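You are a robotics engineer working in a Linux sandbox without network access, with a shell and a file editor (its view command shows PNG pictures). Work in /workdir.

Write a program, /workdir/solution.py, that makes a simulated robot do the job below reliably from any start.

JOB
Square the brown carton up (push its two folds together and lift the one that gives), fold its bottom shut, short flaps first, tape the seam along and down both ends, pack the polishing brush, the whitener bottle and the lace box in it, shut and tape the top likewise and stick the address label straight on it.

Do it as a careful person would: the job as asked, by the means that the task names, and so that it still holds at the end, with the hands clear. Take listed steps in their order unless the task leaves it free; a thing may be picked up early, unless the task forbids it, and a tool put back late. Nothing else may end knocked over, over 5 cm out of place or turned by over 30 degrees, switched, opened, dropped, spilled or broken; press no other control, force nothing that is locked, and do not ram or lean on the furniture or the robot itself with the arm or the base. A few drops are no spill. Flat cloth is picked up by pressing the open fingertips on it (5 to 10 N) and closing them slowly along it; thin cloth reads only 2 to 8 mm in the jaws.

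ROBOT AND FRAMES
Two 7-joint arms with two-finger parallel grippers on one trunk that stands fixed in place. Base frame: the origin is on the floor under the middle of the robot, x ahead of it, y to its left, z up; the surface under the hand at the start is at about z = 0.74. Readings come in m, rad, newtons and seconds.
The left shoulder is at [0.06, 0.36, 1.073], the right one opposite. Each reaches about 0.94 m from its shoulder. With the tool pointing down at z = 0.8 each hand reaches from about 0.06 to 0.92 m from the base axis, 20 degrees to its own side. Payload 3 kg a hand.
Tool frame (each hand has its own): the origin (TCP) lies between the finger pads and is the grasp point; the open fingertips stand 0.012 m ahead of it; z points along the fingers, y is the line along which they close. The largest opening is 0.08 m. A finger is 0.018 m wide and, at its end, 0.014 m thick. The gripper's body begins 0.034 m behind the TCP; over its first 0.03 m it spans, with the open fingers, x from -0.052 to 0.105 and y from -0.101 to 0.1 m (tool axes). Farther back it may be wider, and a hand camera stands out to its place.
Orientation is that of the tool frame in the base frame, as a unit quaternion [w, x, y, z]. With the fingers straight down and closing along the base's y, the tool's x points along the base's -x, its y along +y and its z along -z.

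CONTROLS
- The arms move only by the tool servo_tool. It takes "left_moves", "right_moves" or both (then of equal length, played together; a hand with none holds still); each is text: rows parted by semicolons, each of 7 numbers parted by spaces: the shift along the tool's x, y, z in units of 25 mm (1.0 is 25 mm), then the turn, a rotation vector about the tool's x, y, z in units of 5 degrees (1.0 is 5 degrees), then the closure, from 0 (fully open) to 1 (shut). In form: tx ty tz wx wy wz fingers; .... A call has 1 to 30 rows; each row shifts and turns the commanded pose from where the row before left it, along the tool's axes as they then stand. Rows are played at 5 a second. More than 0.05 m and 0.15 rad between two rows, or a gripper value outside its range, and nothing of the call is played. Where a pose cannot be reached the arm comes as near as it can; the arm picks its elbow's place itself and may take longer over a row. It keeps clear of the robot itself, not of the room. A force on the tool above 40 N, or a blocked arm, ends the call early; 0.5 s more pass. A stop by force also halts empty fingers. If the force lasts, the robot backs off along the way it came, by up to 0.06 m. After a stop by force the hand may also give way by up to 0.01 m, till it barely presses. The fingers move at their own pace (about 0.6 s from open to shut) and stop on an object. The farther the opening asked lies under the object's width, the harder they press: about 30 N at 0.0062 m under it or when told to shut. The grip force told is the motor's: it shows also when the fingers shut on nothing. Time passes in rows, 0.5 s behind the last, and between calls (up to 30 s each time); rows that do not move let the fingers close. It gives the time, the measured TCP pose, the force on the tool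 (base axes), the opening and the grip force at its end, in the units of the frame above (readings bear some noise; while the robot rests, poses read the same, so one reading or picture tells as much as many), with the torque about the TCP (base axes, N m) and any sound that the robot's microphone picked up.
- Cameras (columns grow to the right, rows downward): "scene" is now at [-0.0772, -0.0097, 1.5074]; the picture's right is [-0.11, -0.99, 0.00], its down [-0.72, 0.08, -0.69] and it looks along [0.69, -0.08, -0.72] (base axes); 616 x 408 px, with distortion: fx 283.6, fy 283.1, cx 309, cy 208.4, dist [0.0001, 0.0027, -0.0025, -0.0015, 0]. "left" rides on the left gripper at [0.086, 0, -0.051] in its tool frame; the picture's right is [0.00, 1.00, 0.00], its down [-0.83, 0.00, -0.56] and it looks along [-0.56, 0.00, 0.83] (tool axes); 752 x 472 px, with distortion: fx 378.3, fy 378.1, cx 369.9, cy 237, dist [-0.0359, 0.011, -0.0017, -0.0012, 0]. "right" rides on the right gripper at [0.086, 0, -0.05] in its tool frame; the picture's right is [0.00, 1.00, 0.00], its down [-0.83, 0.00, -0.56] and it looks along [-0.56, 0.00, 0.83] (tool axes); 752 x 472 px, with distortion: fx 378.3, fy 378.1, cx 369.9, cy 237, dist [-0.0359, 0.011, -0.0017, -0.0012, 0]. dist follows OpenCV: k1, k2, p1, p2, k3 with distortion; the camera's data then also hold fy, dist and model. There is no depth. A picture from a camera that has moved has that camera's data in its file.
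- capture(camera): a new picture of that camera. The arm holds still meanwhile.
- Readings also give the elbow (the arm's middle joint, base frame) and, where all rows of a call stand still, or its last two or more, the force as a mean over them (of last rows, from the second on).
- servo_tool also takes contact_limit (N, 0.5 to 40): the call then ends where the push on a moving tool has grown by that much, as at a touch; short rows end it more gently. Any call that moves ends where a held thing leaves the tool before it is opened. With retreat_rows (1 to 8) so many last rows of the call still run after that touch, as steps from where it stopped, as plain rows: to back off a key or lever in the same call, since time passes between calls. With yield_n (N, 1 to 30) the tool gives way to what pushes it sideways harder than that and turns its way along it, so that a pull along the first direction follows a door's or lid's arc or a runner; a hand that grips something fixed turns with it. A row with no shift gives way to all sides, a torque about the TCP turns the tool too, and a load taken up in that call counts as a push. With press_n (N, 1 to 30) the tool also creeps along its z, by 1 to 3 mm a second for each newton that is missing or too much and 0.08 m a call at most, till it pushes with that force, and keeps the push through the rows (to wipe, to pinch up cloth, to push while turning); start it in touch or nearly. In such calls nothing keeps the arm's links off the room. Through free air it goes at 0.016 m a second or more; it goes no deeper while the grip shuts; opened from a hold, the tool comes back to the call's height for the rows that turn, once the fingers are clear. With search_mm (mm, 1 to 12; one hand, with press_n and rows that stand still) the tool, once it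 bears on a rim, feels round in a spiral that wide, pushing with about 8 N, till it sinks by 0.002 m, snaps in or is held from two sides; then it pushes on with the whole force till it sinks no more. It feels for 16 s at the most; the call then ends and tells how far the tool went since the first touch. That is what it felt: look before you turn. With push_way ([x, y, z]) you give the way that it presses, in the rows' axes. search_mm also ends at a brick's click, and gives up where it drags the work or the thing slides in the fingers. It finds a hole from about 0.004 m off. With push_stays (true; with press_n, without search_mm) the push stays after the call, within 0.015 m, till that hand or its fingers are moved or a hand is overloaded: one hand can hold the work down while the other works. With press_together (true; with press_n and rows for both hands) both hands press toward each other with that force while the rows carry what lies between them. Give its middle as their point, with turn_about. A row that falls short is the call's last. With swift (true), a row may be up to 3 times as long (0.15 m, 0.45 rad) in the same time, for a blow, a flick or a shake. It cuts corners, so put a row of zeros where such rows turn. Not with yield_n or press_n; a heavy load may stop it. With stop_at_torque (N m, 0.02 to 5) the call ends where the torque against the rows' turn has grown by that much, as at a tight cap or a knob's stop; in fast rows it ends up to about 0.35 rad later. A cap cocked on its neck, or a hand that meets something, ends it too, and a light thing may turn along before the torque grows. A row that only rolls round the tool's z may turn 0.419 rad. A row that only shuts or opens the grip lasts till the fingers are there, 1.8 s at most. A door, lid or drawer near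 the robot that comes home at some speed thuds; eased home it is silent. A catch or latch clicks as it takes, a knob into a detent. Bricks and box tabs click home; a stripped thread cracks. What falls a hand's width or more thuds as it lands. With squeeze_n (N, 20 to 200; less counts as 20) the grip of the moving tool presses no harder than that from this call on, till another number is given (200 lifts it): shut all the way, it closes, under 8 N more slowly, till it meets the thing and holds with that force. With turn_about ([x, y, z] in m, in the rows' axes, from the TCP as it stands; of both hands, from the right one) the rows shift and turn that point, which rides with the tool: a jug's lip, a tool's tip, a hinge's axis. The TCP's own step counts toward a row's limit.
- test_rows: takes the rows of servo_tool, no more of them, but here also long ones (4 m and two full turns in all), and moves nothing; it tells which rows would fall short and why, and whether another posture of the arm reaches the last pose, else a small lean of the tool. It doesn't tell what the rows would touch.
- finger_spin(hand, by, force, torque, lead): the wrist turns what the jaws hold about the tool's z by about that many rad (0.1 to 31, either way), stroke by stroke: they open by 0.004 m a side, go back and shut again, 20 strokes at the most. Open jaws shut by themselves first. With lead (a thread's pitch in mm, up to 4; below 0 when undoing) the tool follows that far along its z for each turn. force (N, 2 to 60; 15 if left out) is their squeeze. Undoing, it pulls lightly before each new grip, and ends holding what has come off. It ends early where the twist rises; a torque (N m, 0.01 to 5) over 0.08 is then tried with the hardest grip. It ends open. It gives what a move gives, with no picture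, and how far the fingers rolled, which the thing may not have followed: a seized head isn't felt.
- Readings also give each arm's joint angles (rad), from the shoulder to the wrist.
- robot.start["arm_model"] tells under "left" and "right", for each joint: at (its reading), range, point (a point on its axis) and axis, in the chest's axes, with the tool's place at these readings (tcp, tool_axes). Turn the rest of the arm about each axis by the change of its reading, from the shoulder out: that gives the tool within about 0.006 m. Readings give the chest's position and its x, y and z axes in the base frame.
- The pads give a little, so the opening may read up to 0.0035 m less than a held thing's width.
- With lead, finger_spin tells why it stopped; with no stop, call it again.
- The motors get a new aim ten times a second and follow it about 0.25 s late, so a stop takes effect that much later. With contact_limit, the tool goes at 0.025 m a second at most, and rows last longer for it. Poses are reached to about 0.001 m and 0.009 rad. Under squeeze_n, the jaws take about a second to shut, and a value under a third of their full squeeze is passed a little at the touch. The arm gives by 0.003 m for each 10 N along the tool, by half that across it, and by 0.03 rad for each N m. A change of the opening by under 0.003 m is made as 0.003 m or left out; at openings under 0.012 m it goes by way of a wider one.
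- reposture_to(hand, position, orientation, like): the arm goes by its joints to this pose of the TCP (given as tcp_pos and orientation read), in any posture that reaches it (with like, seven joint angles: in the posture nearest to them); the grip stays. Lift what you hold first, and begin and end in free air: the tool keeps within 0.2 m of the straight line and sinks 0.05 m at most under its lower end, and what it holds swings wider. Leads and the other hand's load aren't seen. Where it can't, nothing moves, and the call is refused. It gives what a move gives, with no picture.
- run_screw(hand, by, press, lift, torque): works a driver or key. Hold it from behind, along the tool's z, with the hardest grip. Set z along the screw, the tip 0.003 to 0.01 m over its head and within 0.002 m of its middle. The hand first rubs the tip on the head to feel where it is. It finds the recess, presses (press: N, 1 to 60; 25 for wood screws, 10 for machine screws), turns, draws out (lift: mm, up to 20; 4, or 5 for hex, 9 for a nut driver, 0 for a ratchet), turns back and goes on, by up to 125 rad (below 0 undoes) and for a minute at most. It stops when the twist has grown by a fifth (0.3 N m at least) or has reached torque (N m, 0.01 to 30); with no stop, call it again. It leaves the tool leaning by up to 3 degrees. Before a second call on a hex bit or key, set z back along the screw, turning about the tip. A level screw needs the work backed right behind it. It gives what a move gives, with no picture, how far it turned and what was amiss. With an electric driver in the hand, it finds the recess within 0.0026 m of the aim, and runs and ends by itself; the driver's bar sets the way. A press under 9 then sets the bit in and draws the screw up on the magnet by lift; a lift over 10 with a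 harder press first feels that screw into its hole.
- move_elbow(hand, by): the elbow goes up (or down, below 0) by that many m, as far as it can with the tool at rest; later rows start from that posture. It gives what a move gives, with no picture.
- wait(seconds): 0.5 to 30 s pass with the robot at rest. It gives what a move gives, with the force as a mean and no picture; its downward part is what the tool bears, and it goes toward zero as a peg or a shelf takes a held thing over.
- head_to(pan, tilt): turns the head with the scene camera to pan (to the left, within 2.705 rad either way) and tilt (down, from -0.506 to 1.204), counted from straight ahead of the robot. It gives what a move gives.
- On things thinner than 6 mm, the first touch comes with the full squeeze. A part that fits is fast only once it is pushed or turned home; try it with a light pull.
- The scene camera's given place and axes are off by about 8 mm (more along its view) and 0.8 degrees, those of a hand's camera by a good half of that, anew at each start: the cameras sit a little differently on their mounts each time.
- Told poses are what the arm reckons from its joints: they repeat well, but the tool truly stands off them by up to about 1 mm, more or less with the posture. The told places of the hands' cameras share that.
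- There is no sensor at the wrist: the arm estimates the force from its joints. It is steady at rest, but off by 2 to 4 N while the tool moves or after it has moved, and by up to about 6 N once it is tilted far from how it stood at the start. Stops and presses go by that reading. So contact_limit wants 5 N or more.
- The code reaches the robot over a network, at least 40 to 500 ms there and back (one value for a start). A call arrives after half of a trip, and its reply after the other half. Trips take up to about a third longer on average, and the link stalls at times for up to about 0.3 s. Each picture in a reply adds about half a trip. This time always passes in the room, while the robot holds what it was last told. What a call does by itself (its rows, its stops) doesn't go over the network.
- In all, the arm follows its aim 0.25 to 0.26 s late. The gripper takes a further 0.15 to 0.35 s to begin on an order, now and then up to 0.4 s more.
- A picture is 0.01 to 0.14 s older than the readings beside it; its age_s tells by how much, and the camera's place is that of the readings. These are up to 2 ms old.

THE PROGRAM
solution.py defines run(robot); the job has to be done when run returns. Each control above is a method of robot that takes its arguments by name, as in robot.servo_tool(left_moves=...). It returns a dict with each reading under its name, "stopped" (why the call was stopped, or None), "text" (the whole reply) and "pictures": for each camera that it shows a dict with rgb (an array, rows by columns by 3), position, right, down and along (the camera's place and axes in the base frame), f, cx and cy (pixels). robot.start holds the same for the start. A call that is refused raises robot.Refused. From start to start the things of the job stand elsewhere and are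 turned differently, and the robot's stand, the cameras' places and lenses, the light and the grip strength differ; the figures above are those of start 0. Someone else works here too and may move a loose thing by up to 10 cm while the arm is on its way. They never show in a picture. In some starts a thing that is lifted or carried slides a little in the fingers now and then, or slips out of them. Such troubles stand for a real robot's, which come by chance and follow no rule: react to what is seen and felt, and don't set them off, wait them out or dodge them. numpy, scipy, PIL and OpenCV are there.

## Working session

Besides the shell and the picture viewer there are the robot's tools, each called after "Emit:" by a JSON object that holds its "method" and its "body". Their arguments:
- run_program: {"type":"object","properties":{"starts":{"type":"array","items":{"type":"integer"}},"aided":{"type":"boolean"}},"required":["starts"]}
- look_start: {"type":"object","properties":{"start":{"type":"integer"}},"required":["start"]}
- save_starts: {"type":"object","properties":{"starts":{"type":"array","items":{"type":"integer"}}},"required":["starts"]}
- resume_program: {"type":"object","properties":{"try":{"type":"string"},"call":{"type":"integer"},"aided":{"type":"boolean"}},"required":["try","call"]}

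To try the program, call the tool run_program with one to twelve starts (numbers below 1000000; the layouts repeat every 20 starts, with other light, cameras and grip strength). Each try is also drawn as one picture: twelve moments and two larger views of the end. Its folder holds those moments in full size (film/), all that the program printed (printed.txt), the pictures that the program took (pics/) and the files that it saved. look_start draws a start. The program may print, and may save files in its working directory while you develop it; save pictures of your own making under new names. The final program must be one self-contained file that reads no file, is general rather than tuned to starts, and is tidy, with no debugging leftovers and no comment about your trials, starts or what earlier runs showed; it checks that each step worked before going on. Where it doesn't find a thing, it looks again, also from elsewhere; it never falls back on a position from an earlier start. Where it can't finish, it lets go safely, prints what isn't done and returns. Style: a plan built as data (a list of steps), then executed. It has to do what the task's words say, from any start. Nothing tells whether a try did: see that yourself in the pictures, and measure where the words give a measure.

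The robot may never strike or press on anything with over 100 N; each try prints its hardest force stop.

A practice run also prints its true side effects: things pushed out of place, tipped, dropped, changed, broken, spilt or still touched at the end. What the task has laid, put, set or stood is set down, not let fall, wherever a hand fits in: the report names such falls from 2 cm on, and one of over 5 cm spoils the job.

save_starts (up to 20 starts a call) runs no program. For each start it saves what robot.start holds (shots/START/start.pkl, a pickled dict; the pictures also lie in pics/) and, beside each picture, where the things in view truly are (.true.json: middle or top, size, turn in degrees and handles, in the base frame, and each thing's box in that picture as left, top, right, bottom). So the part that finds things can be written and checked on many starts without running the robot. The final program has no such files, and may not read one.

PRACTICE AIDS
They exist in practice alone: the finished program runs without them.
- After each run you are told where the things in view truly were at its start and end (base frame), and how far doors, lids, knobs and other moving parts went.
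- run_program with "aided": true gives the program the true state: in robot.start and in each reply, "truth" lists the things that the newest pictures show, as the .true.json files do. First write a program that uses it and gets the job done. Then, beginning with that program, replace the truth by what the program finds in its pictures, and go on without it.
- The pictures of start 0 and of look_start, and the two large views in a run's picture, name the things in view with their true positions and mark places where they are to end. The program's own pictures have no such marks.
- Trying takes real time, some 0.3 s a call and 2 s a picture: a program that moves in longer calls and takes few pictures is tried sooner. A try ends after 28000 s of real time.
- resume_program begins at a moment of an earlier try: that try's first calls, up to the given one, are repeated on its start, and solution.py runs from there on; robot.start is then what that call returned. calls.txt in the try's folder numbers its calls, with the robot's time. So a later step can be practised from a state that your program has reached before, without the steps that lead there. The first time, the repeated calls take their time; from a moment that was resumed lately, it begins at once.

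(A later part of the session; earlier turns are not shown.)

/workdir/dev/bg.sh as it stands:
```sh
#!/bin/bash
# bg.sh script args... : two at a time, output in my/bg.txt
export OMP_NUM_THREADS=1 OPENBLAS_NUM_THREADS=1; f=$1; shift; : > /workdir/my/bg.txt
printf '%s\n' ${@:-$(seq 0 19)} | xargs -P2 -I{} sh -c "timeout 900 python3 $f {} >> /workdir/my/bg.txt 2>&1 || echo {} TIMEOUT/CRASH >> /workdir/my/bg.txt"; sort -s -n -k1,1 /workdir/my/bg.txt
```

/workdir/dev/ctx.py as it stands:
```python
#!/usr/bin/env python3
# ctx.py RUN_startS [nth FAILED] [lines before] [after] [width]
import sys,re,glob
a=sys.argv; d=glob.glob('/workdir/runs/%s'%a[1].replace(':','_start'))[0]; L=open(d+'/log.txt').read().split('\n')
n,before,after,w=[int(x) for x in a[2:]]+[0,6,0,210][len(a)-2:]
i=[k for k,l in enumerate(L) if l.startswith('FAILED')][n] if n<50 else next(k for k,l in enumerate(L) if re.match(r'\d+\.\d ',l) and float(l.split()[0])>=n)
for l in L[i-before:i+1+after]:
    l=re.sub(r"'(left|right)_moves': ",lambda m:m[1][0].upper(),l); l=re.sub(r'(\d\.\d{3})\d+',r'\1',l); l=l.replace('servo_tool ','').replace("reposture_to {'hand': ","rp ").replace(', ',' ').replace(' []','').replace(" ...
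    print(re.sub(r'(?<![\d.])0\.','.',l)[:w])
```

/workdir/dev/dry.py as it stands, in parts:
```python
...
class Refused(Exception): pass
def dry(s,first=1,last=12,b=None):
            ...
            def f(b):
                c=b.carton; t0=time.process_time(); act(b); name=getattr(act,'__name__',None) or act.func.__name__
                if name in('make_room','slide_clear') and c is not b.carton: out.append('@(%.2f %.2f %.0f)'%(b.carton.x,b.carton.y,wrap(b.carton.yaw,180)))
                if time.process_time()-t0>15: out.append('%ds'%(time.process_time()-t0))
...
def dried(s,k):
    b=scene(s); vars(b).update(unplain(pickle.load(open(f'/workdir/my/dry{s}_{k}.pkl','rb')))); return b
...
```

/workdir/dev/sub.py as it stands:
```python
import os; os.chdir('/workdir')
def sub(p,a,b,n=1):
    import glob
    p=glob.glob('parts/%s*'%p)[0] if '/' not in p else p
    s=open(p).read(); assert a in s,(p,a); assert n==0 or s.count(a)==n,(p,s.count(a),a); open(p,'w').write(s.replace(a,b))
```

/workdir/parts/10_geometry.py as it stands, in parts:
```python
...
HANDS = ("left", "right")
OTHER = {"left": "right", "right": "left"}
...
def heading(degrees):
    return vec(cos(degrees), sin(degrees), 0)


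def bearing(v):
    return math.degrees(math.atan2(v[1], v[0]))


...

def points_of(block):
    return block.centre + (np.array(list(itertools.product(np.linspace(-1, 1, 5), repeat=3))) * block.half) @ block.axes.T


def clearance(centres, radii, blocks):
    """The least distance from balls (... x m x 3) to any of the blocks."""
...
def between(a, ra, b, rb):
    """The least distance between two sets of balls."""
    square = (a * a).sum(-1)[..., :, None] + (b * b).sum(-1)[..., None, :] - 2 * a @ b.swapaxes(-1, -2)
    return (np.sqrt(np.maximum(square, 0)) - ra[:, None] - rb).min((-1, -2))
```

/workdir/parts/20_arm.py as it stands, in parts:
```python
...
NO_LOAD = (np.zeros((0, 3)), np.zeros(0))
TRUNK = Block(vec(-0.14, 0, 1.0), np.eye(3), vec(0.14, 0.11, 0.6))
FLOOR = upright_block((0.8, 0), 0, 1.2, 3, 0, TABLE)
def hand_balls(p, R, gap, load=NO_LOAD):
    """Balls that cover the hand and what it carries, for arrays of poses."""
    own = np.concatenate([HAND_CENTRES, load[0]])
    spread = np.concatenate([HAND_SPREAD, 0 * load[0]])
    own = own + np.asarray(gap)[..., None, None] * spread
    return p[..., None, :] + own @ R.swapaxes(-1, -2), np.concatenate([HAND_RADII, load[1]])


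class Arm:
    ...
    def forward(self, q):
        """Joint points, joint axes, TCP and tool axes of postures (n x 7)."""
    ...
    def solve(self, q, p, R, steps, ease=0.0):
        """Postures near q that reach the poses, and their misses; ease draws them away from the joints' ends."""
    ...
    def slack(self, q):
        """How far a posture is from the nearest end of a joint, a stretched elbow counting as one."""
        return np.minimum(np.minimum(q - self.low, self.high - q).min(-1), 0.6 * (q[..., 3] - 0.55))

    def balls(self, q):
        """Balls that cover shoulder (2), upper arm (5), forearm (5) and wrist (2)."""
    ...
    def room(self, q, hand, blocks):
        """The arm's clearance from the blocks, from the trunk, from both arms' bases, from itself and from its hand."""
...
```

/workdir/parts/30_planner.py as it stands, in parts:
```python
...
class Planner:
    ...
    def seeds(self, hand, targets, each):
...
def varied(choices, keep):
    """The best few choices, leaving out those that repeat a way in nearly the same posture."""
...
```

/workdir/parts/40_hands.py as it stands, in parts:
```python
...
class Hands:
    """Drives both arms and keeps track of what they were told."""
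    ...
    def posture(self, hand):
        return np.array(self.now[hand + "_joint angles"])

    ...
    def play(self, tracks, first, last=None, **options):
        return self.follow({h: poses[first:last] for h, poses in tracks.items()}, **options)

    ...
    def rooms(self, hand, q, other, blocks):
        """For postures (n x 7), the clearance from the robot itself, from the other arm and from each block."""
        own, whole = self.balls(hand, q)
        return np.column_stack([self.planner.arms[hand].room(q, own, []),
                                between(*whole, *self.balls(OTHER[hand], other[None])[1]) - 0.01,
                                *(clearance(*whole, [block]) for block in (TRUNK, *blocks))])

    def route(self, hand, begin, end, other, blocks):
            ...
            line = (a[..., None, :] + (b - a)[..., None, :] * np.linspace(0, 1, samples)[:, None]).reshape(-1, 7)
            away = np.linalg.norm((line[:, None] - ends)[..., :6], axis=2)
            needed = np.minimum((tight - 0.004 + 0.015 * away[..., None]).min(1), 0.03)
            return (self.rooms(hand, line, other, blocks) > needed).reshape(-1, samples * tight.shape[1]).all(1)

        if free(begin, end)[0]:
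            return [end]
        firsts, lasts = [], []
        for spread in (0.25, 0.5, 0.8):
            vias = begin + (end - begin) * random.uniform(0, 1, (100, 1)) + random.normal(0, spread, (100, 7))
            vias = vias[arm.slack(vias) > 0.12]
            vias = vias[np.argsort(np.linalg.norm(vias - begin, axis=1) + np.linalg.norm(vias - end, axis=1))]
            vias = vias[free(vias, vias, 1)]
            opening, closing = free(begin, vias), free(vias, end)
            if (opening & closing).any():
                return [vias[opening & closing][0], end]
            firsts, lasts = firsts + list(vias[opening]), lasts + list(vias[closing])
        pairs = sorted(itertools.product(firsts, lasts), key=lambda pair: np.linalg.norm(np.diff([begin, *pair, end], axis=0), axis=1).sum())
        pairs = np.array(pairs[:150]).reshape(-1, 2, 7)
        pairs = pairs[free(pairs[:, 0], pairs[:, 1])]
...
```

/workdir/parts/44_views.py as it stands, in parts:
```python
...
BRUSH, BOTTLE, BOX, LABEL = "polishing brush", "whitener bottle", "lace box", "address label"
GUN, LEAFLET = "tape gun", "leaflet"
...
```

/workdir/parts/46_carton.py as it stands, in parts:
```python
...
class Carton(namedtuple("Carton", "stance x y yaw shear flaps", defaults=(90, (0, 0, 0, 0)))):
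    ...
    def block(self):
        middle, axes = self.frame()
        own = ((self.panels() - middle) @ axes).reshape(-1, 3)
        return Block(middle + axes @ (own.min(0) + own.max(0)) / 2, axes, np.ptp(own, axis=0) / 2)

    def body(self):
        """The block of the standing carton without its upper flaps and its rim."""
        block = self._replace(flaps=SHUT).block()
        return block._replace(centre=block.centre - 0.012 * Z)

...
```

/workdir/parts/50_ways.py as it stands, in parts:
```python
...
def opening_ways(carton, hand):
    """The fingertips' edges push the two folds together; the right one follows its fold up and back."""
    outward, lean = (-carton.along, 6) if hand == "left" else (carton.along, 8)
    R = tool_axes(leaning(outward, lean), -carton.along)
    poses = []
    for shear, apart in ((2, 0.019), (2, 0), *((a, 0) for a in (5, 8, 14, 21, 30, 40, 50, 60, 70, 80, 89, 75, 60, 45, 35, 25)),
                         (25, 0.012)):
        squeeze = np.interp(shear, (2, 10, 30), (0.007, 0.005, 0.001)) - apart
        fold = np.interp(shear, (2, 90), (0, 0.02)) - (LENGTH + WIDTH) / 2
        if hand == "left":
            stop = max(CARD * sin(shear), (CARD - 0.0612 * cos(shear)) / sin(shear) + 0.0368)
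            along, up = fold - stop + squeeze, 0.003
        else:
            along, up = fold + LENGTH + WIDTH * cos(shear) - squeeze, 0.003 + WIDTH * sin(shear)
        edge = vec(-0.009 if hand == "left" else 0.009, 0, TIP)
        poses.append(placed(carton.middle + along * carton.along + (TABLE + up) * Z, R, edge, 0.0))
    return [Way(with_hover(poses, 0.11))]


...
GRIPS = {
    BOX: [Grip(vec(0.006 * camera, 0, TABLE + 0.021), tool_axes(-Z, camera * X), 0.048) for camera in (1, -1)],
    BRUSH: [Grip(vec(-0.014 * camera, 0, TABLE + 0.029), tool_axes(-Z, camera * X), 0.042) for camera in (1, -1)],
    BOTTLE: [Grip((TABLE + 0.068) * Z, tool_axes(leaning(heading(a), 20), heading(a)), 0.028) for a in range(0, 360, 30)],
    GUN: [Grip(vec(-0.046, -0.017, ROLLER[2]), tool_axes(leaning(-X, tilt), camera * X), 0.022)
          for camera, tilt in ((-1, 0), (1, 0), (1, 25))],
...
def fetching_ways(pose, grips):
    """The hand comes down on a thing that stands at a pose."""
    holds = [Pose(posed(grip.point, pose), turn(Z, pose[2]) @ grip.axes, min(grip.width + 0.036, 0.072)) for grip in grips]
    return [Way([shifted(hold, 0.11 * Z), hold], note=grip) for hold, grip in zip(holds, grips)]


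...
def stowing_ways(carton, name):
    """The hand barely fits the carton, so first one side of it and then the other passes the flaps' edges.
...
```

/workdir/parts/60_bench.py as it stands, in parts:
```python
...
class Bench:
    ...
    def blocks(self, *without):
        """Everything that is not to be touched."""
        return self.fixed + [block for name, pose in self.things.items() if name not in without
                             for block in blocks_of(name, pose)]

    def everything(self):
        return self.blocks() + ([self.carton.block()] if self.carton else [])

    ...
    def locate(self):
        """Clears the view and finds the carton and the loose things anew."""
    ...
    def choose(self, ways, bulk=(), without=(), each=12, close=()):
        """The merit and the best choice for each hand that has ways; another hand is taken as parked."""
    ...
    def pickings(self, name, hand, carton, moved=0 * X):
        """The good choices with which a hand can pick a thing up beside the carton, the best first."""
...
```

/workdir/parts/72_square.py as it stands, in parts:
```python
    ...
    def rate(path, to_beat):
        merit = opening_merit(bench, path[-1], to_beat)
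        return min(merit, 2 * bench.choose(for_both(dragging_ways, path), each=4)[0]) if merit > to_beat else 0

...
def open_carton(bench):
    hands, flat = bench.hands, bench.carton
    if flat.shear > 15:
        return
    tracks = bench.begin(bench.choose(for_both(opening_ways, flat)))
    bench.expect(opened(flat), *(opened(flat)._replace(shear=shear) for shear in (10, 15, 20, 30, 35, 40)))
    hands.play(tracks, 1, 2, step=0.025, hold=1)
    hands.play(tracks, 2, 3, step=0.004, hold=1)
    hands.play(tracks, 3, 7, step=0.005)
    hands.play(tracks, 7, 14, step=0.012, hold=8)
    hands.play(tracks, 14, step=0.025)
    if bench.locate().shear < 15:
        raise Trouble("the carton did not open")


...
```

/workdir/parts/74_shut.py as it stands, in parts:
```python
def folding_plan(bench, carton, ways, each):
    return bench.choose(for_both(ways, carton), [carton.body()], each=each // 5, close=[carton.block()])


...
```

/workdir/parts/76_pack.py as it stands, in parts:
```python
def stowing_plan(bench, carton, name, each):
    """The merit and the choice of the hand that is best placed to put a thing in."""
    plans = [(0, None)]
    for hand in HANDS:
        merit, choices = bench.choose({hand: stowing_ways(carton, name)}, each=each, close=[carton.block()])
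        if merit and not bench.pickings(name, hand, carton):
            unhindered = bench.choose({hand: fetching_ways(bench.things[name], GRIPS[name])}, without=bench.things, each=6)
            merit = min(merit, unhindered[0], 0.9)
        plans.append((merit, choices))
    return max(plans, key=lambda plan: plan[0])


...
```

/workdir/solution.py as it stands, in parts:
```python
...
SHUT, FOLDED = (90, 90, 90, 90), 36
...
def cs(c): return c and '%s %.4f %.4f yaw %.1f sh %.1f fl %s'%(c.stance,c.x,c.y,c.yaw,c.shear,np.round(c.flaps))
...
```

```bash
cd /workdir; cat > dev/f24.py <<'E'
exec(open('/workdir/dev/dry.py').read().split("if __name__")[0])
def why(b,h,ch,blocks=(),load=NO_LOAD):
    arm=b.planner.arms[h]; q=ch.postures; C,r=arm.balls(q); hand=(ch.balls[0][:,14:],ch.balls[1][14:])
    d=np.linalg.norm(hand[0][:,:,None]-C[:,None,:11],axis=3)-hand[1][:,None]-(r[:11]-0.01*(np.arange(11)>1))
    out=dict(merit=ch.merit,slack=arm.slack(q).min(),trunk=clearance(C,r,[TRUNK]).min(),base=between(C[:,7:],r[7:],*arm.bases).min(),sh=between(C[:,9:],r[9:],C[:,:2],r[:2]).min(),hb=between(*hand,*arm.bases).min(),hand=d.min(),blocks=clearance(C,r,list(blocks)).min())
    return ' '.join('%s %.3f'%kv for kv in out.items())+' '+str([int(i) for i in np.unravel_index(d.argmin(),d.shape)])+' '+str(q[len(q)//2].round(1))
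if __name__=='__main__':
  b=dried(1,5); c=b.carton._replace(x=0.49,y=-0.2,yaw=-150)
  for h in HANDS:
    print(h,'stow',b.choose({h:stowing_ways(c,BOX)},each=20,close=[c.block()])[0],b.choose({h:stowing_ways(c,BOX)},each=20)[0],'pick',[round(x.merit,2) for x in b.pickings(BOX,h,c)][:3])
    for x in varied(b.planner.rate(h,stowing_ways(c,BOX),b.blocks(),each=40),4): print('  ',why(b,h,x,[c.block()]))
    for x in varied(b.planner.rate(h,stowing_ways(c,BRUSH),b.blocks(),each=40),2): print('  br',why(b,h,x,[c.block()]))
    for x in varied(b.planner.rate(h,fetching_ways(b.things[BOX],GRIPS[BOX]),[],each=60),3): print('   pick',why(b,h,x))
E
python3 dev/f24.py
```

```text
left stow 0.5150039375515365 1.3528623821145682 pick []
   merit 1.354 slack 0.628 trunk 0.112 base 0.244 sh 0.289 hb 0.268 hand 0.095 blocks 0.004 [2, 26, 10] [ 0.6  0.8  0.4  1.6 -0.8  0.9 -2.7]
   merit 1.282 slack 0.574 trunk 0.112 base 0.265 sh 0.259 hb 0.268 hand 0.111 blocks 0.005 [2, 26, 10] [ 0.2  1.1  1.   1.6 -1.3  1.2 -2.6]
   merit 1.277 slack 0.444 trunk 0.097 base 0.229 sh 0.325 hb 0.268 hand 0.090 blocks -0.005 [2, 26, 10] [ 0.9  0.8 -0.   1.7 -0.5  0.7 -2.9]
   merit 0.459 slack 0.119 trunk 0.027 base 0.183 sh 0.369 hb 0.268 hand 0.092 blocks -0.030 [2, 26, 10] [ 1.4  0.9 -0.6  1.7  0.2  0.7 -3.3]
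  br merit 1.209 slack 0.334 trunk 0.124 base 0.238 sh 0.410 hb 0.272 hand 0.105 blocks 0.001 [7, 26, 10] [ 0.7  1.   0.2  1.3  0.2  0.9 -0.3]
  br merit 1.183 slack 0.320 trunk 0.113 base 0.256 sh 0.363 hb 0.272 hand 0.108 blocks -0.004 [7, 26, 10] [ 0.4  1.2  0.8  1.3 -0.5  1.   0. ]
right stow 0 1.2131992431759282 pick [np.float64(1.25), np.float64(1.23), np.float64(1.23)]
   merit 1.218 slack 0.362 trunk 0.112 base 0.174 sh 0.179 hb 0.268 hand 0.041 blocks -0.038 [6, 26, 10] [ 0.3  0.4  0.1  2.6 -0.2 -0.1 -1.6]
   merit 1.183 slack 0.489 trunk 0.159 base 0.140 sh 0.097 hb 0.268 hand 0.091 blocks -0.039 [7, 26, 10] [ 2.2 -0.9 -2.   2.4 -1.7  0.6 -0.5]
   merit 1.170 slack 0.362 trunk 0.112 base 0.174 sh 0.192 hb 0.268 hand 0.041 blocks -0.037 [6, 26, 10] [ 0.3  0.4  0.1  2.6  0.1 -0.1 -1.8]
   merit 1.143 slack 0.459 trunk 0.153 base 0.145 sh 0.104 hb 0.268 hand 0.084 blocks -0.039 [7, 26, 10] [-0.8  0.8  1.   2.4 -1.7  0.5 -0.5]
  br merit 1.376 slack 0.539 trunk 0.112 base 0.197 sh 0.218 hb 0.272 hand 0.087 blocks 0.013 [7, 26, 10] [ 0.2  0.4  0.1  2.4 -0.2  0.7  1.5]
  br merit 1.351 slack 0.543 trunk 0.115 base 0.197 sh 0.246 hb 0.272 hand 0.087 blocks 0.010 [7, 26, 10] [ 0.6  0.4 -0.3  2.4  0.1  0.7  1.3]
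   pick merit 1.256 slack 0.468 trunk 0.070 base 0.078 sh 0.405 hb 0.109 hand 0.103 blocks 1.000 [1, 26, 10] [ 1.1  1.   0.   1.3 -0.1  0.8  0. ]
   pick merit 1.238 slack 0.455 trunk 0.126 base 0.100 sh 0.367 hb 0.109 hand 0.106 blocks 1.000 [1, 26, 10] [ 0.8  1.1  0.5  1.3 -0.5  0.9  0.2]
   pick merit 1.230 slack 0.418 trunk 0.064 base 0.074 sh 0.418 hb 0.113 hand 0.104 blocks 1.000 [1, 26, 10] [ 1.2  1.  -0.   1.2  0.   0.8 -3.2]
```

```bash
cd /workdir; cat > dev/f25.py <<'E'
exec(open('/workdir/dev/f24.py').read().split("if __name__=='__main__':\n  b=")[0])
b=dried(1,5); arm=b.planner.arms['left']; print(arm.low,arm.high)
for w in fetching_ways(b.things[BOX],GRIPS[BOX]):
  for P in w.poses:
    q=b.planner.seeds('left',P.p[None],200); q,miss=arm.solve(q,np.tile(P.p,(200,1)),np.tile(P.R,(200,1,1)),20,ease=0.15); ok=miss<0.003
    s=arm.slack(q[ok]); i=np.argsort(-s)[:3]; print(P.p,ok.sum(),s[i]); 
    hb=hand_balls(np.tile(P.p,(3,1)),np.tile(P.R,(3,1,1)),np.full(3,P.gap)); print(q[ok][i],arm.room(q[ok][i],hb,[FLOOR]))
E
python3 dev/f25.py
```

```text
[-2.862 -1.728 -2.862  0.105 -2.862 -0.576 -3.648] [2.862 1.728 2.862 3.037 2.862 3.124 2.077]
[0.35  0.314 0.871] 83 [0.104 0.104 0.101]
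[[ 2.205  1.15  -1.672  2.933  1.38   1.181  0.479]
 [ 2.206  1.14  -1.674  2.933  1.376  1.171  0.481]
 [ 2.214  1.082 -1.689  2.936  1.348  1.117  0.491]] [-0.112 -0.111 -0.105]
[0.35  0.314 0.761] 144 [0.313 0.312 0.312]
[[-0.113  0.453  0.465  2.557  2.284 -0.263 -0.8  ]
 [ 0.435  0.453 -0.473  2.56  -2.271 -0.264 -2.8  ]
 [ 0.436  0.453 -0.473  2.56  -2.269 -0.264 -2.801]] [0.038 0.038 0.038]
[0.355 0.325 0.871] 134 [0.113 0.112 0.112]
[[ 1.224 -1.134 -1.47   2.924 -1.373  1.166 -0.963]
 [-1.921  1.108  1.678  2.925 -1.361  1.142 -0.968]
 [-1.921  1.107  1.678  2.925 -1.361  1.142 -0.968]] [-0.02 -0.02 -0.02]
[0.355 0.325 0.761] 188 [0.277 0.27  0.266]
[[ 0.503  0.473 -0.6    2.594 -2.077 -0.299  0.101]
 [ 0.523  0.477 -0.623  2.602 -2.043 -0.306  0.067]
 [ 0.534  0.479 -0.635  2.606 -2.025 -0.31   0.049]] [0.036 0.035 0.035]
```

```bash
cd /workdir; cat > /tmp/e.py <<'E'
exec(open('/workdir/dev/sub.py').read())
sub('76','''    plans = [(0, None)]
    for hand in HANDS:
        merit, choices = bench.choose({hand: stowing_ways(carton, name)}, each=each, close=[carton.block()])
        if merit and not bench.pickings(name, hand, carton):
            unhindered = bench.choose({hand: fetching_ways(bench.things[name], GRIPS[name])}, without=bench.things, each=6)
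            merit = min(merit, unhindered[0], 0.9)
''','''    plans, pose, block = [(0, None)], bench.things[name], carton.block()
    for hand in HANDS:
        merit, choices = bench.choose({hand: stowing_ways(carton, name)}, each=each, close=[lowered(block, 0.008)])
        if merit and not bench.pickings(name, hand, carton):
            slid = pose + 0.06 * heading(bearing(carton.middle - pose))
            merit = min(merit, 0.91, bench.choose({hand: fetching_ways(slid, GRIPS[name])}, without=bench.things, each=6)[0])
''')
sub('46','''        block = self._replace(flaps=SHUT).block()
        return block._replace(centre=block.centre - 0.012 * Z)''','''        return lowered(self._replace(flaps=SHUT).block(), 0.012)''')
sub('10','''def points_of(block):''','''def lowered(block, by):
    return block._replace(centre=block.centre - by * Z)


def points_of(block):''')
sub('74','each=each // 5, close','each=each // 3, close')
sub('72','''    hands.play(tracks, 14, step=0.025)
    if bench.locate().shear < 15:''','''    hands.play(tracks, 14, -1, step=0.012)
    hands.play(tracks, -1)
    if bench.locate().shear < 15:''')
E
python3 /tmp/e.py; python3 dev/ctx.py 066:27 1 4 3 260
```

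```text
129.2 rp 'left'} l p[.345 -.218 .917] F[-1.2 -3.2 -.2] g.0/17 r p[.419 -.400 1.199] F[-.6 -.1 2.7] g.0/15 ['stops so far: 1 the hardest at 79 N']
REFUSED rp 'left' 'position': ([ .293 -.259  .915]) 'orientation': ([-.146  .716 -.565  .383]) 'like': ([ .499  .695  .954  1.967 -1.725  1.122 -2.058])} from [.534 .588 .813 1.986 -1.588 1.114 -1.936] it found no way there; nothing moved
REFUSED rp 'left' 'position': ([ .293 -.259  .915]) 'orientation': ([-.146  .716 -.565  .383]) 'like': ([ .499  .695  .954  1.967 -1.725  1.122 -2.058])} from [.534 .588 .813 1.986 -1.588 1.114 -1.936] it found no way there; nothing moved
REFUSED rp 'left' 'position': ([ .319 -.239  .914]) 'orientation': ([-.164  .748 -.521  .378]) 'like': ([ .517  .641  .884  1.976 -1.656  1.118 -1.997])} from [.534 .588 .813 1.986 -1.588 1.114 -1.936] it found no way there; nothing moved
FAILED 1 stand_up t=129 Trouble('the arms found no free way') ['stand_up:1603' 'begin:1441' 'take_up:1436' 'take_up:546']
129.2 capture 'scene'} [.408 -.116 .742] -66.0/0 LW=20
#= 1 stand_up t=129 real 6 cpu 1 lying .439 -.188 yaw -65.5 sh 20.8 fl [. . . .] | [.408 -.116 .742] -66.0/0 LW=20
131.6 {L5} l p[.345 -.217 .988] F[.3 -2.6 -.5] g.0/18 r p[.419 -.4 1.199] F[-.7 .1 3.0] g.0/16 ['stops so far: 1 the hardest at 79 N']
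```

```bash
cd /workdir; grep -n "^#\|FAILED" runs/066_start27/log.txt | cut -c1-200 | head; grep -n "79 N" runs/066_start27/log.txt | head -1 | cut -c1-40; awk '/open_carton|## 1/{f=1} f' runs/066_start27/log.txt | grep -v "^REFUSED" | sed -n 1,40p | cut -c1-250 | grep -n -B9 -A1 -m1 "79 N"; (dev/bg.sh dev/dry.py > /dev/null 2>&1 &)
```

```text
1:## 0 survey
25:#= 0 survey t=36 real 36 cpu 10 lying 0.4368 -0.1841 yaw -66.7 sh 2.0 fl [ 0.  0. -0.  0.] | [0.405, -0.106, 0.742] -68.0/0 
26:## 1 slide_clear
27:#= 1 slide_clear t=36 real 1 cpu 0 lying 0.4368 -0.1841 yaw -66.7 sh 2.0 fl [ 0.  0. -0.  0.] | [0.405, -0.106, 0.742] -68.0/0 
28:## 1 open_carton
38:FAILED 1 open_carton t=66 Trouble('stopped in row 6 (left hand): the force on the tool passed its limit at 79 N (the readings are from after the stop); the commanded pose is now the measured one') 
40:#= 1 open_carton t=66 real 28 cpu 1 lying 0.4356 -0.1813 yaw -66.7 sh 22.0 fl [ 0.  0. -0.  0.] | [0.407, -0.113, 0.742] -66.0/0 LW=27
49:## 1 slide_clear
50:#= 1 slide_clear t=89 real 1 cpu 1 lying 0.4382 -0.1899 yaw -66.1 sh 6.6 fl [ 0.  0. -0.  0.] | [0.407, -0.112, 0.742] -66.0/0 
51:## 1 open_carton
37:66.4 servo_tool {'left_moves': 16, 'r
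3-## 1 open_carton
4-45.4 reposture_to {'hand': 'right'} l p[0.4208, 0.3994, 1.1998] F[1.7, -0.9, -2.1] g80.1/0 r p[0.5271, -0.3929, 0.8699] F[-0.4, 0.8, 2.6] g80.1/0 []
5-48.5 reposture_to {'hand': 'left'} l p[0.3475, 0.0243, 0.8643] F[1.9, -1.5, -2.1] g80.1/0 r p[0.527, -0.3931, 0.8697] F[-0.9, 1.0, 1.9] g80.1/0 []
6-50.5 servo_tool {'left_moves': 3, 'right_moves': 3} l p[0.3475, 0.0243, 0.8643] F[1.8, -1.3, -2.2] g0.0/17 r p[0.527, -0.393, 0.8697] F[-0.8, 0.9, 1.8] g0.0/17 []
7-50.5 capture {'camera': 'scene'} [0.405, -0.106, 0.742] -68.0/0 LW=2
8-53.2 servo_tool {'left_moves': 6, 'right_moves': 6} l p[0.3471, 0.0249, 0.7534] F[1.6, -1.1, -1.6] g0.0/17 r p[0.5264, -0.3936, 0.7594] F[0.7, -0.8, 1.1] g0.0/17 []
9-55.0 servo_tool {'left_moves': 6, 'right_moves': 6} l p[0.3522, 0.0131, 0.7532] F[-4.3, 13.7, 1.9] g0.0/17 r p[0.5227, -0.3813, 0.7612] F[6.1, -15.4, 0.6] g0.0/17 []
10-58.3 servo_tool {'left_moves': 13, 'right_moves': 13} l p[0.3526, 0.0114, 0.7533] F[-3.0, 8.2, -0.4] g0.0/17 r p[0.5198, -0.3759, 0.8155] F[2.4, -8.1, 1.4] g0.0/17 []
11-64.7 servo_tool {'left_moves': 29, 'right_moves': 29} l p[0.3443, 0.0318, 0.7548] F[-1.4, 4.1, 0.9] g0.0/17 r p[0.4636, -0.2462, 0.9251] F[0.8, -3.8, 4.4] g0.0/17 []
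12:66.4 servo_tool {'left_moves': 16, 'right_moves': 16} l p[0.3546, 0.0091, 0.7541] F[1.6, -2.5, -1.4] g9.9/0 r p[0.4926, -0.3103, 0.9061] F[-0.3, -2.2, -0.9] g0.0/18 ['stops so far: 1, the hardest at 79 N', 'stopped in row 6 (left hand): the force on 
13-FAILED 1 open_carton t=66 Trouble('stopped in row 6 (left hand): the force on the tool passed its limit at 79 N (the readings are from after the stop); the commanded pose is now the measured one') ['open_carton:1593', 'play:394', 'follow:381']
```

```bash
cd /workdir; cat > /tmp/e.py <<'E'
exec(open('/workdir/dev/sub.py').read())
sub('50','''    for shear, apart in ((2, 0.019), (2, 0), *((a, 0) for a in (5, 8, 14, 21, 30, 40, 50, 60, 70, 80, 89, 75, 60, 45, 35, 25)),
                         (25, 0.012)):
        squeeze = np.interp(shear, (2, 10, 30), (0.007, 0.005, 0.001)) - apart
''','''    for k, shear in enumerate((2, 2, 5, 8, 14, 21, 30, 40, 50, 60, 70, 80, 89, 75, 60, 45, 35, 25, 25)):
        squeeze = np.interp(k, (0, 1, 3, 6, 17, 18), (-0.012, 0.007, 0.0055, 0.001, 0.001, -0.011))
''')
sub('50','along, up = fold - stop + squeeze, 0.003\n','along, up = fold - stop + squeeze, np.interp(k, (6, 9), (0.003, 0.006))\n')
E
python3 /tmp/e.py; sleep 560; cat my/bg.txt
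```

```text
0 OK 37s |1 @(0.53 -0.32 80) 1.1 |2 @(0.55 -0.16 30) 0.7 |3 0.8 |4 @(0.52 -0.20 20) 1.3 |5 @(0.52 -0.20 30) 1.0 |6 slid 1.0 |7 1.0 |8 0.8 |9 1.1 |10 1.4 |11 1.3
1 OK 46s |1 0.5 |2 @(0.52 -0.16 30) 0.9 |3 1.1 |4 1.3 |5 @(0.52 -0.16 50) 27s slid 0.5 |6 0.4 |7 1.0 |8 0.9 |9 0.7 |10 1.4 |11 1.4
2 OK 39s |1 @(0.49 -0.29 75) 1.2 |2 @(0.50 -0.24 40) 0.7 |3 1.0 |4 @(0.50 -0.16 20) 1.3 |5 @(0.47 -0.20 50) slid 1.0 |6 slid 1.0 |7 1.0 |8 1.2 |9 1.1 |10 1.4 |11 1.4
4 OK 33s |1 0.5 |2 @(0.50 -0.20 40) 0.8 |3 1.0 |4 @(0.50 -0.16 20) 1.3 |5 @(0.47 -0.16 50) slid 0.8 |6 1.0 |7 1.0 |8 1.1 |9 1.1 |10 1.4 |11 1.4
3 OK 105s |1 @(0.41 -0.36 -41) 1.0 |2 @(0.41 -0.24 50) 26s 0.3 |3 1.0 |4 @(0.50 -0.28 20) 1.1 |5 @(0.41 -0.24 10) 20s 1.0 |6 1.0 |7 1.0 |8 0.4 |9 ['the arms found no free way', 'the arms found no free way', 'the arms found no free way'] 0.4 |10 1.3 |11 1.4
5 OK 63s |1 @(0.50 -0.36 62) 20s 0.8 |2 @(0.52 -0.24 40) 1.0 |3 0.9 |4 @(0.49 -0.28 20) 1.2 |5 @(0.52 -0.24 40) slid 1.0 |6 slid 1.0 |7 1.0 |8 1.1 |9 1.1 |10 1.3 |11 1.3
6 OK 41s |1 @(0.55 -0.31 78) ['right out of reach'] 0.9 |2 @(0.52 -0.16 30) 1.0 |3 1.1 |4 1.2 |5 @(0.52 -0.20 40) 1.0 |6 0.5 |7 1.0 |8 1.0 |9 1.0 |10 1.4 |11 1.3
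7 OK 67s |1 @(0.44 -0.17 -71) 1.1 |2 @(0.49 -0.24 50) 29s 1.1 |3 0.8 |4 @(0.49 -0.20 20) 1.3 |5 @(0.46 -0.20 40) 1.0 |6 1.0 |7 1.0 |8 1.2 |9 0.5 |10 1.4 |11 1.4
8 OK 72s |1 @(0.41 -0.29 -44) 21s 0.9 |2 @(0.47 -0.24 50) 21s 0.8 |3 0.7 |4 @(0.50 -0.24 40) 1.1 |5 0.4 |6 slid 1.0 |7 1.0 |8 1.2 |9 1.1 |10 1.4 |11 1.3
9 FAIL 27s |1 ['there is no room to open the carton', 'there is no room to open the carton', 'there is no room to open the carton'] None
11 OK 24s |1 1.1 |2 @(0.53 -0.16 30) 1.0 |3 1.1 |4 1.2 |5 @(0.53 -0.20 40) 1.0 |6 slid 1.0 |7 1.0 |8 0.9 |9 1.0 |10 1.4 |11 1.3
10 OK 57s |1 @(0.41 -0.24 -37) 1.0 |2 @(0.44 -0.24 60) 31s 0.6 |3 0.2 |4 @(0.50 -0.20 40) 0.9 |5 @(0.50 -0.24 40) slid 1.0 |6 slid 1.0 |7 1.0 |8 1.2 |9 1.0 |10 1.4 |11 1.3
13 OK 53s |1 @(0.46 -0.28 -89) 0.8 |2 @(0.53 -0.20 40) 1.0 |3 1.0 |4 @(0.50 -0.20 20) 1.3 |5 @(0.44 -0.20 20) 18s 0.7 |6 1.0 |7 1.0 |8 0.8 |9 0.8 |10 1.4 |11 1.4
14 OK 47s |1 @(0.54 -0.31 87) 0.9 |2 @(0.53 -0.20 30) 0.7 |3 1.1 |4 @(0.53 -0.24 20) 0.9 |5 @(0.53 -0.24 30) 1.0 |6 1.0 |7 1.0 |8 1.1 |9 1.1 |10 1.4 |11 1.3
12 FAIL 132s |1 @(0.42 -0.25 -85) 50s 0.2 |2 @(0.44 -0.20 60) 15s 0.6 |3 0.9 |4 @(0.47 -0.16 10) 1.1 |5 @(0.41 -0.16 60) slid 0.6 |6 1.0 |7 @(0.38 -0.16 10) 1.0 |8 0.7 |9 ['the arms found no free way', 'the arms found no free way', 'the arms found no free way'] 0.8
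15 OK 51s |1 @(0.44 -0.20 -46) 0.6 |2 @(0.49 -0.20 50) 24s 0.9 |3 0.6 |4 0.7 |5 1.0 |6 1.0 |7 1.0 |8 1.2 |9 1.1 |10 1.4 |11 1.4
17 OK 39s |1 0.7 |2 @(0.52 -0.12 30) 1.1 |3 1.0 |4 1.3 |5 @(0.46 -0.20 40) slid 0.5 |6 0.6 |7 ['right out of reach'] 1.0 |8 1.2 |9 0.4 |10 1.4 |11 1.4
16 FAIL 99s |1 @(0.43 -0.22 -31) 1.1 |2 @(0.44 -0.16 60) 33s 0.6 |3 0.8 |4 @(0.50 -0.16 20) 1.2 |5 @(0.41 -0.12 20) slid 1.0 |6 1.0 |7 1.0 |8 0.7 |9 ['the arms found no free way', 'the arms found no free way', 'the arms found no free way'] 0.8
```

```bash
cd /workdir; cat > dev/f26.py <<'E'
exec(open('/workdir/dev/dry.py').read().split("if __name__")[0])
import traceback
s,k=map(int,sys.argv[1].split(':')); b=dried(s,k); H=b.hands; print(cs(b.carton),b.edge,b.things[GUN])
old=Hands.take_up
def tu(self,choices,blocks,busy=None):
    try: return old(self,choices,blocks,busy)
    except Trouble:
        print('NOWAY',[f'{f.name}:{f.lineno}' for f in traceback.extract_stack()[-5:-1]],busy,file=sys.stderr)
        for h in HANDS:
            print('  ',h,self.posture(h).round(1),self.rooms(h,self.posture(h)[None],self.posture(OTHER[h]),[FLOOR,*blocks])[0].round(3)[[0,1,2,3,-1]],file=sys.stderr)
            if h in choices: print('   goal',choices[h].postures[0].round(1),self.rooms(h,choices[h].postures[:1],self.posture(OTHER[h]),[FLOOR,*blocks])[0].round(3),file=sys.stderr)
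        raise
Hands.take_up=tu
dry(s,k,k+1,b=b)
E
python3 dev/f26.py 16:9; python3 dev/f26.py 12:9; tail -2 my/bg.txt
```

```text
upright 0.4100 -0.1200 yaw -160.0 sh 90.0 fl [48 90 48 90] 0.24000000000000016 [ 0.447 -0.536 24.485]
16 FAIL 33s |9 ['the arms found no free way', 'the arms found no free way', 'the arms found no free way'] 0.4
upright 0.3760 -0.1600 yaw -170.0 sh 90.0 fl [48 90 48 90] 0.23600000000000015 [ 0.523 -0.553  5.975]
12 FAIL 35s |9 ['the arms found no free way', 'the arms found no free way', 'the arms found no free way'] 0.8
16 FAIL 99s |1 @(0.43 -0.22 -31) 1.1 |2 @(0.44 -0.16 60) 33s 0.6 |3 0.8 |4 @(0.50 -0.16 20) 1.2 |5 @(0.41 -0.12 20) slid 1.0 |6 1.0 |7 1.0 |8 0.7 |9 ['the arms found no free way', 'the arms found no free way', 'the arms found no free way'] 0.8
18 OK 69s |1 @(0.45 -0.21 -75) 36s 0.9 |2 @(0.47 -0.12 50) 0.7 |3 1.1 |4 @(0.47 -0.16 20) 1.2 |5 @(0.44 -0.20 50) 0.5 |6 1.0 |7 1.0 |8 1.0 |9 0.9 |10 1.4 |11 1.4NOWAY ['tape_seam:1870', 'press_down:47', 'take_up:41', 'take_up:1458'] right
   left [-0.  -0.6 -0.   2.3 -0.   1.4 -0.1] [0.116 0.183 0.116 0.285 0.403]
   goal [ 0.3  0.3  1.   2.4 -1.4  1.  -0.8] [0.094 0.055 0.069 0.158 0.61  0.689 0.418 0.578 0.404 0.305 0.053]
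   right [ 0.2  0.8  0.9  1.7 -1.6  2.4 -1.2] [ 0.054  0.183  0.112  0.097 -0.008]
NOWAY ['tape_seam:1870', 'press_down:47', 'take_up:41', 'take_up:1458'] right
   left [-0.  -0.6 -0.   2.3 -0.   1.4 -0.1] [0.116 0.183 0.116 0.285 0.403]
   goal [ 0.7  0.2  0.6  2.4 -1.3  0.9 -0.8] [0.079 0.05  0.069 0.158 0.61  0.689 0.418 0.559 0.404 0.305 0.053]
   right [ 0.1  0.9  1.1  1.7 -1.7  2.5 -1.2] [ 0.044  0.183  0.113  0.097 -0.008]
NOWAY ['tape_seam:1870', 'press_down:47', 'take_up:41', 'take_up:1458'] right
   left [-0.  -0.6 -0.   2.3 -0.   1.4 -0.1] [0.116 0.183 0.116 0.285 0.403]
   goal [ 1.1  0.2  0.1  2.4 -1.3  0.8 -0.8] [0.062 0.048 0.062 0.158 0.61  0.689 0.418 0.542 0.404 0.305 0.053]
   right [ 0.1  1.   1.1  1.7 -1.7  2.5 -1.2] [ 0.042  0.183  0.113  0.097 -0.008]
NOWAY ['tape_seam:1870', 'press_down:47', 'take_up:41', 'take_up:1458'] right
   left [-0.  -0.6 -0.   2.3 -0.   1.4 -0.1] [0.116 0.183 0.116 0.285 0.403]
   goal [ 0.8  0.2  0.3  2.4 -1.4  0.8 -0.9] [0.08  0.005 0.08  0.158 0.553 0.71  0.474 0.524 0.35  0.252 0.053]
   right [ 0.2  0.8  0.9  1.7 -1.6  2.4 -1.2] [ 0.054  0.183  0.112  0.097 -0.008]
NOWAY ['tape_seam:1870', 'press_down:47', 'take_up:41', 'take_up:1458'] right
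   left [-0.  -0.6 -0.   2.3 -0.   1.4 -0.1] [0.116 0.183 0.116 0.285 0.403]
   goal [ 1.5  0.2 -0.4  2.4 -1.3  0.7 -0.9] [0.053 0.009 0.053 0.158 0.553 0.71  0.474 0.524 0.35  0.252 0.053]
   right [ 0.2  0.9  1.   1.7 -1.6  2.5 -1.2] [ 0.048  0.183  0.112  0.097 -0.008]
NOWAY ['tape_seam:1870', 'press_down:47', 'take_up:41', 'take_up:1458'] right
   left [-0.  -0.6 -0.   2.3 -0.   1.4 -0.1] [0.116 0.214 0.116 0.285 0.405]
   goal [ 1.   0.3  0.2  2.1 -1.3  0.9 -0.9] [0.048 0.019 0.048 0.158 0.574 0.608 0.396 0.341 0.545 0.29  0.053]
   right [ 0.   0.8  1.   1.8 -1.4  2.5 -1.1] [ 0.044  0.214  0.114  0.097 -0.008]
NOWAY ['tape_seam:1870', 'press_down:47', 'take_up:41', 'take_up:1458'] right
   left [-0.  -0.6 -0.   2.3 -0.   1.4 -0.1] [0.116 0.214 0.116 0.285 0.405]
   goal [ 0.7  0.3  0.4  2.3 -0.7  0.3  1. ] [0.077 0.014 0.083 0.157 0.596 0.64  0.444 0.368 0.558 0.288 0.052]
   right [-0.   0.9  1.2  1.8 -1.5  2.6 -1. ] [ 0.035  0.214  0.116  0.097 -0.008]
NOWAY ['tape_seam:1870', 'press_down:47', 'take_up:41', 'take_up:1458'] right
   left [-0.  -0.6 -0.   2.3 -0.   1.4 -0.1] [0.116 0.214 0.116 0.285 0.405]
   goal [ 0.5  0.4  0.7  2.1 -0.9  0.8 -2.8] [0.101 0.024 0.102 0.155 0.584 0.59  0.428 0.348 0.564 0.352 0.05 ]
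   right [-0.   0.9  1.1  1.8 -1.5  2.6 -1. ] [ 0.038  0.214  0.115  0.097 -0.008]
NOWAY ['tape_seam:1870', 'press_down:47', 'take_up:41', 'take_up:1458'] right
   left [-0.  -0.6 -0.   2.3 -0.   1.4 -0.1] [0.116 0.214 0.116 0.285 0.405]
   goal [ 0.1  0.5  1.1  2.3 -2.   0.6 -1.1] [0.093 0.017 0.104 0.158 0.598 0.658 0.433 0.382 0.506 0.276 0.053]
   right [-0.   0.9  1.2  1.8 -1.5  2.6 -1. ] [ 0.033  0.214  0.116  0.097 -0.008]
NOWAY ['tape_seam:1870', 'press_down:47', 'take_up:41', 'take_up:1458'] right
   left [-0.  -0.6 -0.   2.3 -0.   1.4 -0.1] [0.116 0.214 0.116 0.285 0.405]
   goal [ 0.6  0.4  0.7  2.1 -1.4  1.  -0.9] [0.078 0.019 0.094 0.158 0.574 0.608 0.396 0.341 0.563 0.29  0.053]
   right [ 0.   0.8  1.   1.8 -1.4  2.5 -1.1] [ 0.044  0.214  0.114  0.097 -0.008]
```

```bash
cd /workdir; cat > /tmp/e.py <<'E'
exec(open('/workdir/dev/sub.py').read())
sub('40','''        for spread in (0.25, 0.5, 0.8):
            vias = begin + (end - begin) * random.uniform(0, 1, (100, 1)) + random.normal(0, spread, (100, 7))
            vias = vias[arm.slack(vias) > 0.12]
''','''        _, _, p, R = arm.forward(np.repeat(ends, 60, 0))
        near_ends = arm.solve(np.repeat(ends, 60, 0), p + random.normal(0, 0.11, p.shape), R, 4)[0]
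        for vias in (near_ends, *(begin + (end - begin) * random.uniform(0, 1, (100, 1)) + random.normal(0, spread, (100, 7))
                                  for spread in (0.25, 0.5, 0.8))):
            vias = vias[arm.slack(vias) > 0.12]
''')
E
python3 /tmp/e.py; python3 dev/f26.py 16:9; python3 dev/f26.py 12:9; grep "^19" my/bg.txt; cat dev/f16.py | head -30
```

```text
upright 0.4100 -0.1200 yaw -160.0 sh 90.0 fl [48 90 48 90] 0.24000000000000016 [ 0.447 -0.536 24.485]
16 FAIL 55s |9 ['the arms found no free way', 'the arms found no free way', 'the arms found no free way'] 0.8
upright 0.3760 -0.1600 yaw -170.0 sh 90.0 fl [48 90 48 90] 0.23600000000000015 [ 0.523 -0.553  5.975]
12 FAIL 53s |9 ['the arms found no free way', 'the arms found no free way', 'the arms found no free way'] 0.8
19 OK 184s |1 @(0.64 -0.30 76) 55s 0.2 |2 @(0.65 -0.20 -30) 43s 0.5 |3 0.5 |4 @(0.62 -0.20 30) 1.2 |5 @(0.62 -0.24 60) 16s 1.0 |6 @(0.65 -0.20 -30) 45s 1.0 |7 1.0 |8 0.9 |9 0.6 |10 0.6 |11 1.3
exec(open('/workdir/dev/lib.py').read())
def bench_of(run,k,s):
    b=scene(s); vars(b).update(state(run,k)); return b
def topview(b,extra=(),f='/workdir/my/m.png'):
    im=np.full((700,900,3),255,np.uint8)
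    P=lambda p:(int(450-(p[1]+0.1)*900),int(700-(p[0]-0.15)*900))
    for bl in b.blocks()+[b.carton.block()]+list(extra):
        q=np.array([P(p) for p in points_of(bl)],np.int32); cv2.polylines(im,[cv2.convexHull(q)],True,(0,0,0))
    cv2.line(im,P((b.edge,1)),P((b.edge,-1)),(255,0,0))
    return im,P
if __name__=='__main__':
    b=bench_of('050',13,5); print(b.things,cs(b.carton),b.edge)
    im,P=topview(b)
    for hand in HANDS:
        print(hand,b.choose({hand:stowing_ways(b.carton,BRUSH)},each=60)[0])
        for far in (0.03,0.045,0.06,0.08,0.11):
          row=[]
          for way in range(0,360,30):
            pose=b.things[BRUSH]; by=far*heading(pose[2]+way)
            block,=blocks_of(BRUSH,pose); others=b.blocks(BRUSH)+[b.carton.block()]
            swept = np.concatenate([points_of(block) + k * by for k in (0.3, 0.6, 1)])
            c=clearance(swept,0.0,others); e=swept[:,0].min()-b.edge
            ch=b.planner.rate(hand,fetching_ways(pose+by,GRIPS[BRUSH]),b.blocks(BRUSH),each=30)
            best=max([(round(min(c_.merit,1),1),round(1000*clearance(*c_.balls,[b.carton.block()]).min())) for c_ in ch],default=(0,0))
            row.append('%3d/%3d %s'%(c*1000,e*1000,best))
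          print(far,' | '.join(row))
    cv2.imwrite('/workdir/my/m.png',im)NOWAY ['tape_seam:1872', 'press_down:47', 'take_up:41', 'take_up:1460'] right
   left [-0.  -0.6 -0.   2.3 -0.   1.4 -0.1] [0.116 0.183 0.116 0.285 0.403]
   goal [ 0.3  0.3  1.   2.4 -1.4  1.  -0.8] [0.094 0.055 0.069 0.158 0.61  0.689 0.418 0.578 0.404 0.305 0.053]
   right [ 0.2  0.8  0.9  1.7 -1.6  2.4 -1.2] [ 0.054  0.183  0.112  0.097 -0.008]
NOWAY ['tape_seam:1872', 'press_down:47', 'take_up:41', 'take_up:1460'] right
   left [-0.  -0.6 -0.   2.3 -0.   1.4 -0.1] [0.116 0.183 0.116 0.285 0.403]
   goal [ 0.7  0.2  0.6  2.4 -1.3  0.9 -0.8] [0.078 0.048 0.069 0.158 0.61  0.689 0.418 0.558 0.404 0.305 0.053]
   right [ 0.1  0.9  1.1  1.7 -1.7  2.5 -1.2] [ 0.043  0.183  0.113  0.097 -0.008]
NOWAY ['tape_seam:1872', 'press_down:47', 'take_up:41', 'take_up:1460'] right
   left [-0.  -0.6 -0.   2.3 -0.   1.4 -0.1] [0.116 0.183 0.116 0.285 0.403]
   goal [ 1.   0.2  0.2  2.4 -1.3  0.8 -0.8] [0.065 0.054 0.065 0.158 0.61  0.689 0.418 0.545 0.404 0.305 0.053]
   right [ 0.1  0.9  1.   1.7 -1.6  2.5 -1.2] [ 0.047  0.183  0.112  0.097 -0.008]
NOWAY ['tape_seam:1872', 'press_down:47', 'take_up:41', 'take_up:1460'] right
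   left [-0.  -0.6 -0.   2.3 -0.   1.4 -0.1] [0.116 0.183 0.116 0.285 0.403]
   goal [ 1.4  0.2 -0.1  2.4 -1.2  0.8 -0.8] [0.054 0.059 0.054 0.158 0.61  0.689 0.418 0.537 0.404 0.305 0.053]
   right [ 0.2  0.8  0.9  1.7 -1.6  2.4 -1.2] [ 0.053  0.183  0.112  0.097 -0.008]
NOWAY ['tape_seam:1872', 'press_down:47', 'take_up:41', 'take_up:1460'] right
   left [-0.  -0.6 -0.   2.3 -0.   1.4 -0.1] [0.116 0.183 0.116 0.285 0.403]
   goal [ 1.5  0.1 -0.4  2.6 -0.4  0.2  0.7] [0.067 0.011 0.072 0.157 0.582 0.73  0.5   0.525 0.365 0.246 0.052]
   right [ 0.1  0.9  1.1  1.7 -1.7  2.5 -1.2] [ 0.042  0.183  0.113  0.097 -0.008]
NOWAY ['tape_seam:1872', 'press_down:47', 'take_up:41', 'take_up:1460'] right
   left [-0.  -0.6 -0.   2.3 -0.   1.4 -0.1] [0.116 0.214 0.116 0.285 0.405]
   goal [ 1.   0.3  0.2  2.1 -1.3  0.9 -0.9] [0.048 0.019 0.048 0.158 0.574 0.608 0.396 0.341 0.545 0.29  0.053]
   right [ 0.   0.8  1.   1.8 -1.4  2.5 -1.1] [ 0.044  0.214  0.114  0.097 -0.008]
NOWAY ['tape_seam:1872', 'press_down:47', 'take_up:41', 'take_up:1460'] right
   left [-0.  -0.6 -0.   2.3 -0.   1.4 -0.1] [0.116 0.214 0.116 0.285 0.405]
   goal [ 0.3  0.6  1.1  2.1 -1.6  1.2 -0.9] [0.078 0.018 0.112 0.158 0.574 0.608 0.396 0.341 0.494 0.29  0.053]
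   right [ 0.   0.8  1.   1.8 -1.4  2.5 -1.1] [ 0.044  0.214  0.114  0.097 -0.008]
NOWAY ['tape_seam:1872', 'press_down:47', 'take_up:41', 'take_up:1460'] right
   left [-0.  -0.6 -0.   2.3 -0.   1.4 -0.1] [0.116 0.214 0.116 0.285 0.405]
   goal [ 0.7  0.4  0.6  2.1 -1.4  1.  -0.9] [0.078 0.018 0.084 0.158 0.574 0.608 0.396 0.341 0.559 0.29  0.053]
   right [ 0.   0.8  1.   1.8 -1.4  2.5 -1.1] [ 0.043  0.214  0.114  0.097 -0.008]
NOWAY ['tape_seam:1872', 'press_down:47', 'take_up:41', 'take_up:1460'] right
   left [-0.  -0.6 -0.   2.3 -0.   1.4 -0.1] [0.116 0.214 0.116 0.285 0.405]
   goal [ 0.6  0.4  0.7  2.1 -0.8  0.8 -2.8] [0.096 0.021 0.096 0.155 0.584 0.59  0.428 0.348 0.565 0.352 0.05 ]
   right [ 0.   0.8  1.   1.8 -1.4  2.5 -1.1] [ 0.043  0.214  0.114  0.097 -0.008]
NOWAY ['tape_seam:1872', 'press_down:47', 'take_up:41', 'take_up:1460'] right
   left [-0.  -0.6 -0.   2.3 -0.   1.4 -0.1] [0.116 0.214 0.116 0.285 0.405]
   goal [ 0.8  0.3  0.4  2.3 -0.7  0.3  1. ] [0.077 0.016 0.08  0.157 0.596 0.64  0.444 0.368 0.556 0.288 0.052]
   right [-0.1  0.9  1.2  1.8 -1.5  2.6 -1. ] [ 0.032  0.214  0.116  0.097 -0.008]
```

```bash
cd /workdir; cat > dev/draw3.py <<'E'
def draw3(b,sets,f='/workdir/my/m.png'):
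    """top view and two side views of ball sets [(centres,radii,colour)]"""
    ims=[]
    for P in (lambda p:(int(260-(p[1]+0.0)*450),int(420-(p[0]+0.1)*450)),lambda p:(int(260-p[1]*450),int(420-(p[2]-0.65)*450)),lambda p:(int(70+p[0]*450),int(420-(p[2]-0.65)*450))):
        im=np.full((430,520,3),255,np.uint8)
        for bl in b.everything()[3:]: cv2.polylines(im,[cv2.convexHull(np.array([P(p) for p in points_of(bl)],np.int32))],True,(90,90,90))
        for C,r,col in sets:
            for c,x in zip(C,r): cv2.circle(im,P(c),int(x*450),col,1,cv2.LINE_AA)
        ims.append(im)
    cv2.imwrite(f,np.hstack(ims))
E
cat > dev/f27.py <<'E'
exec(open('/workdir/dev/dry.py').read().split("if __name__")[0]); exec(open('/workdir/dev/draw3.py').read())
s,k=map(int,sys.argv[1].split(':')); b=dried(s,k); H=b.hands
old=Hands.take_up
def tu(self,choices,blocks,busy=None):
    try: return old(self,choices,blocks,busy)
    except Trouble:
        S=[]
        for h,q,col in [(h,self.posture(h),c) for h,c in zip(HANDS,((0,160,0),(0,0,255)))]+[(h,c.postures[0],(255,0,0)) for h,c in choices.items()]:
            C,r=self.balls(h,q[None])[1]; S.append((C[0],r,col))
        draw3(b,S); os._exit(0)
Hands.take_up=tu
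dry(s,k,k+1,b=b)
E
python3 dev/f27.py 16:9
```

```text
(no output)
```

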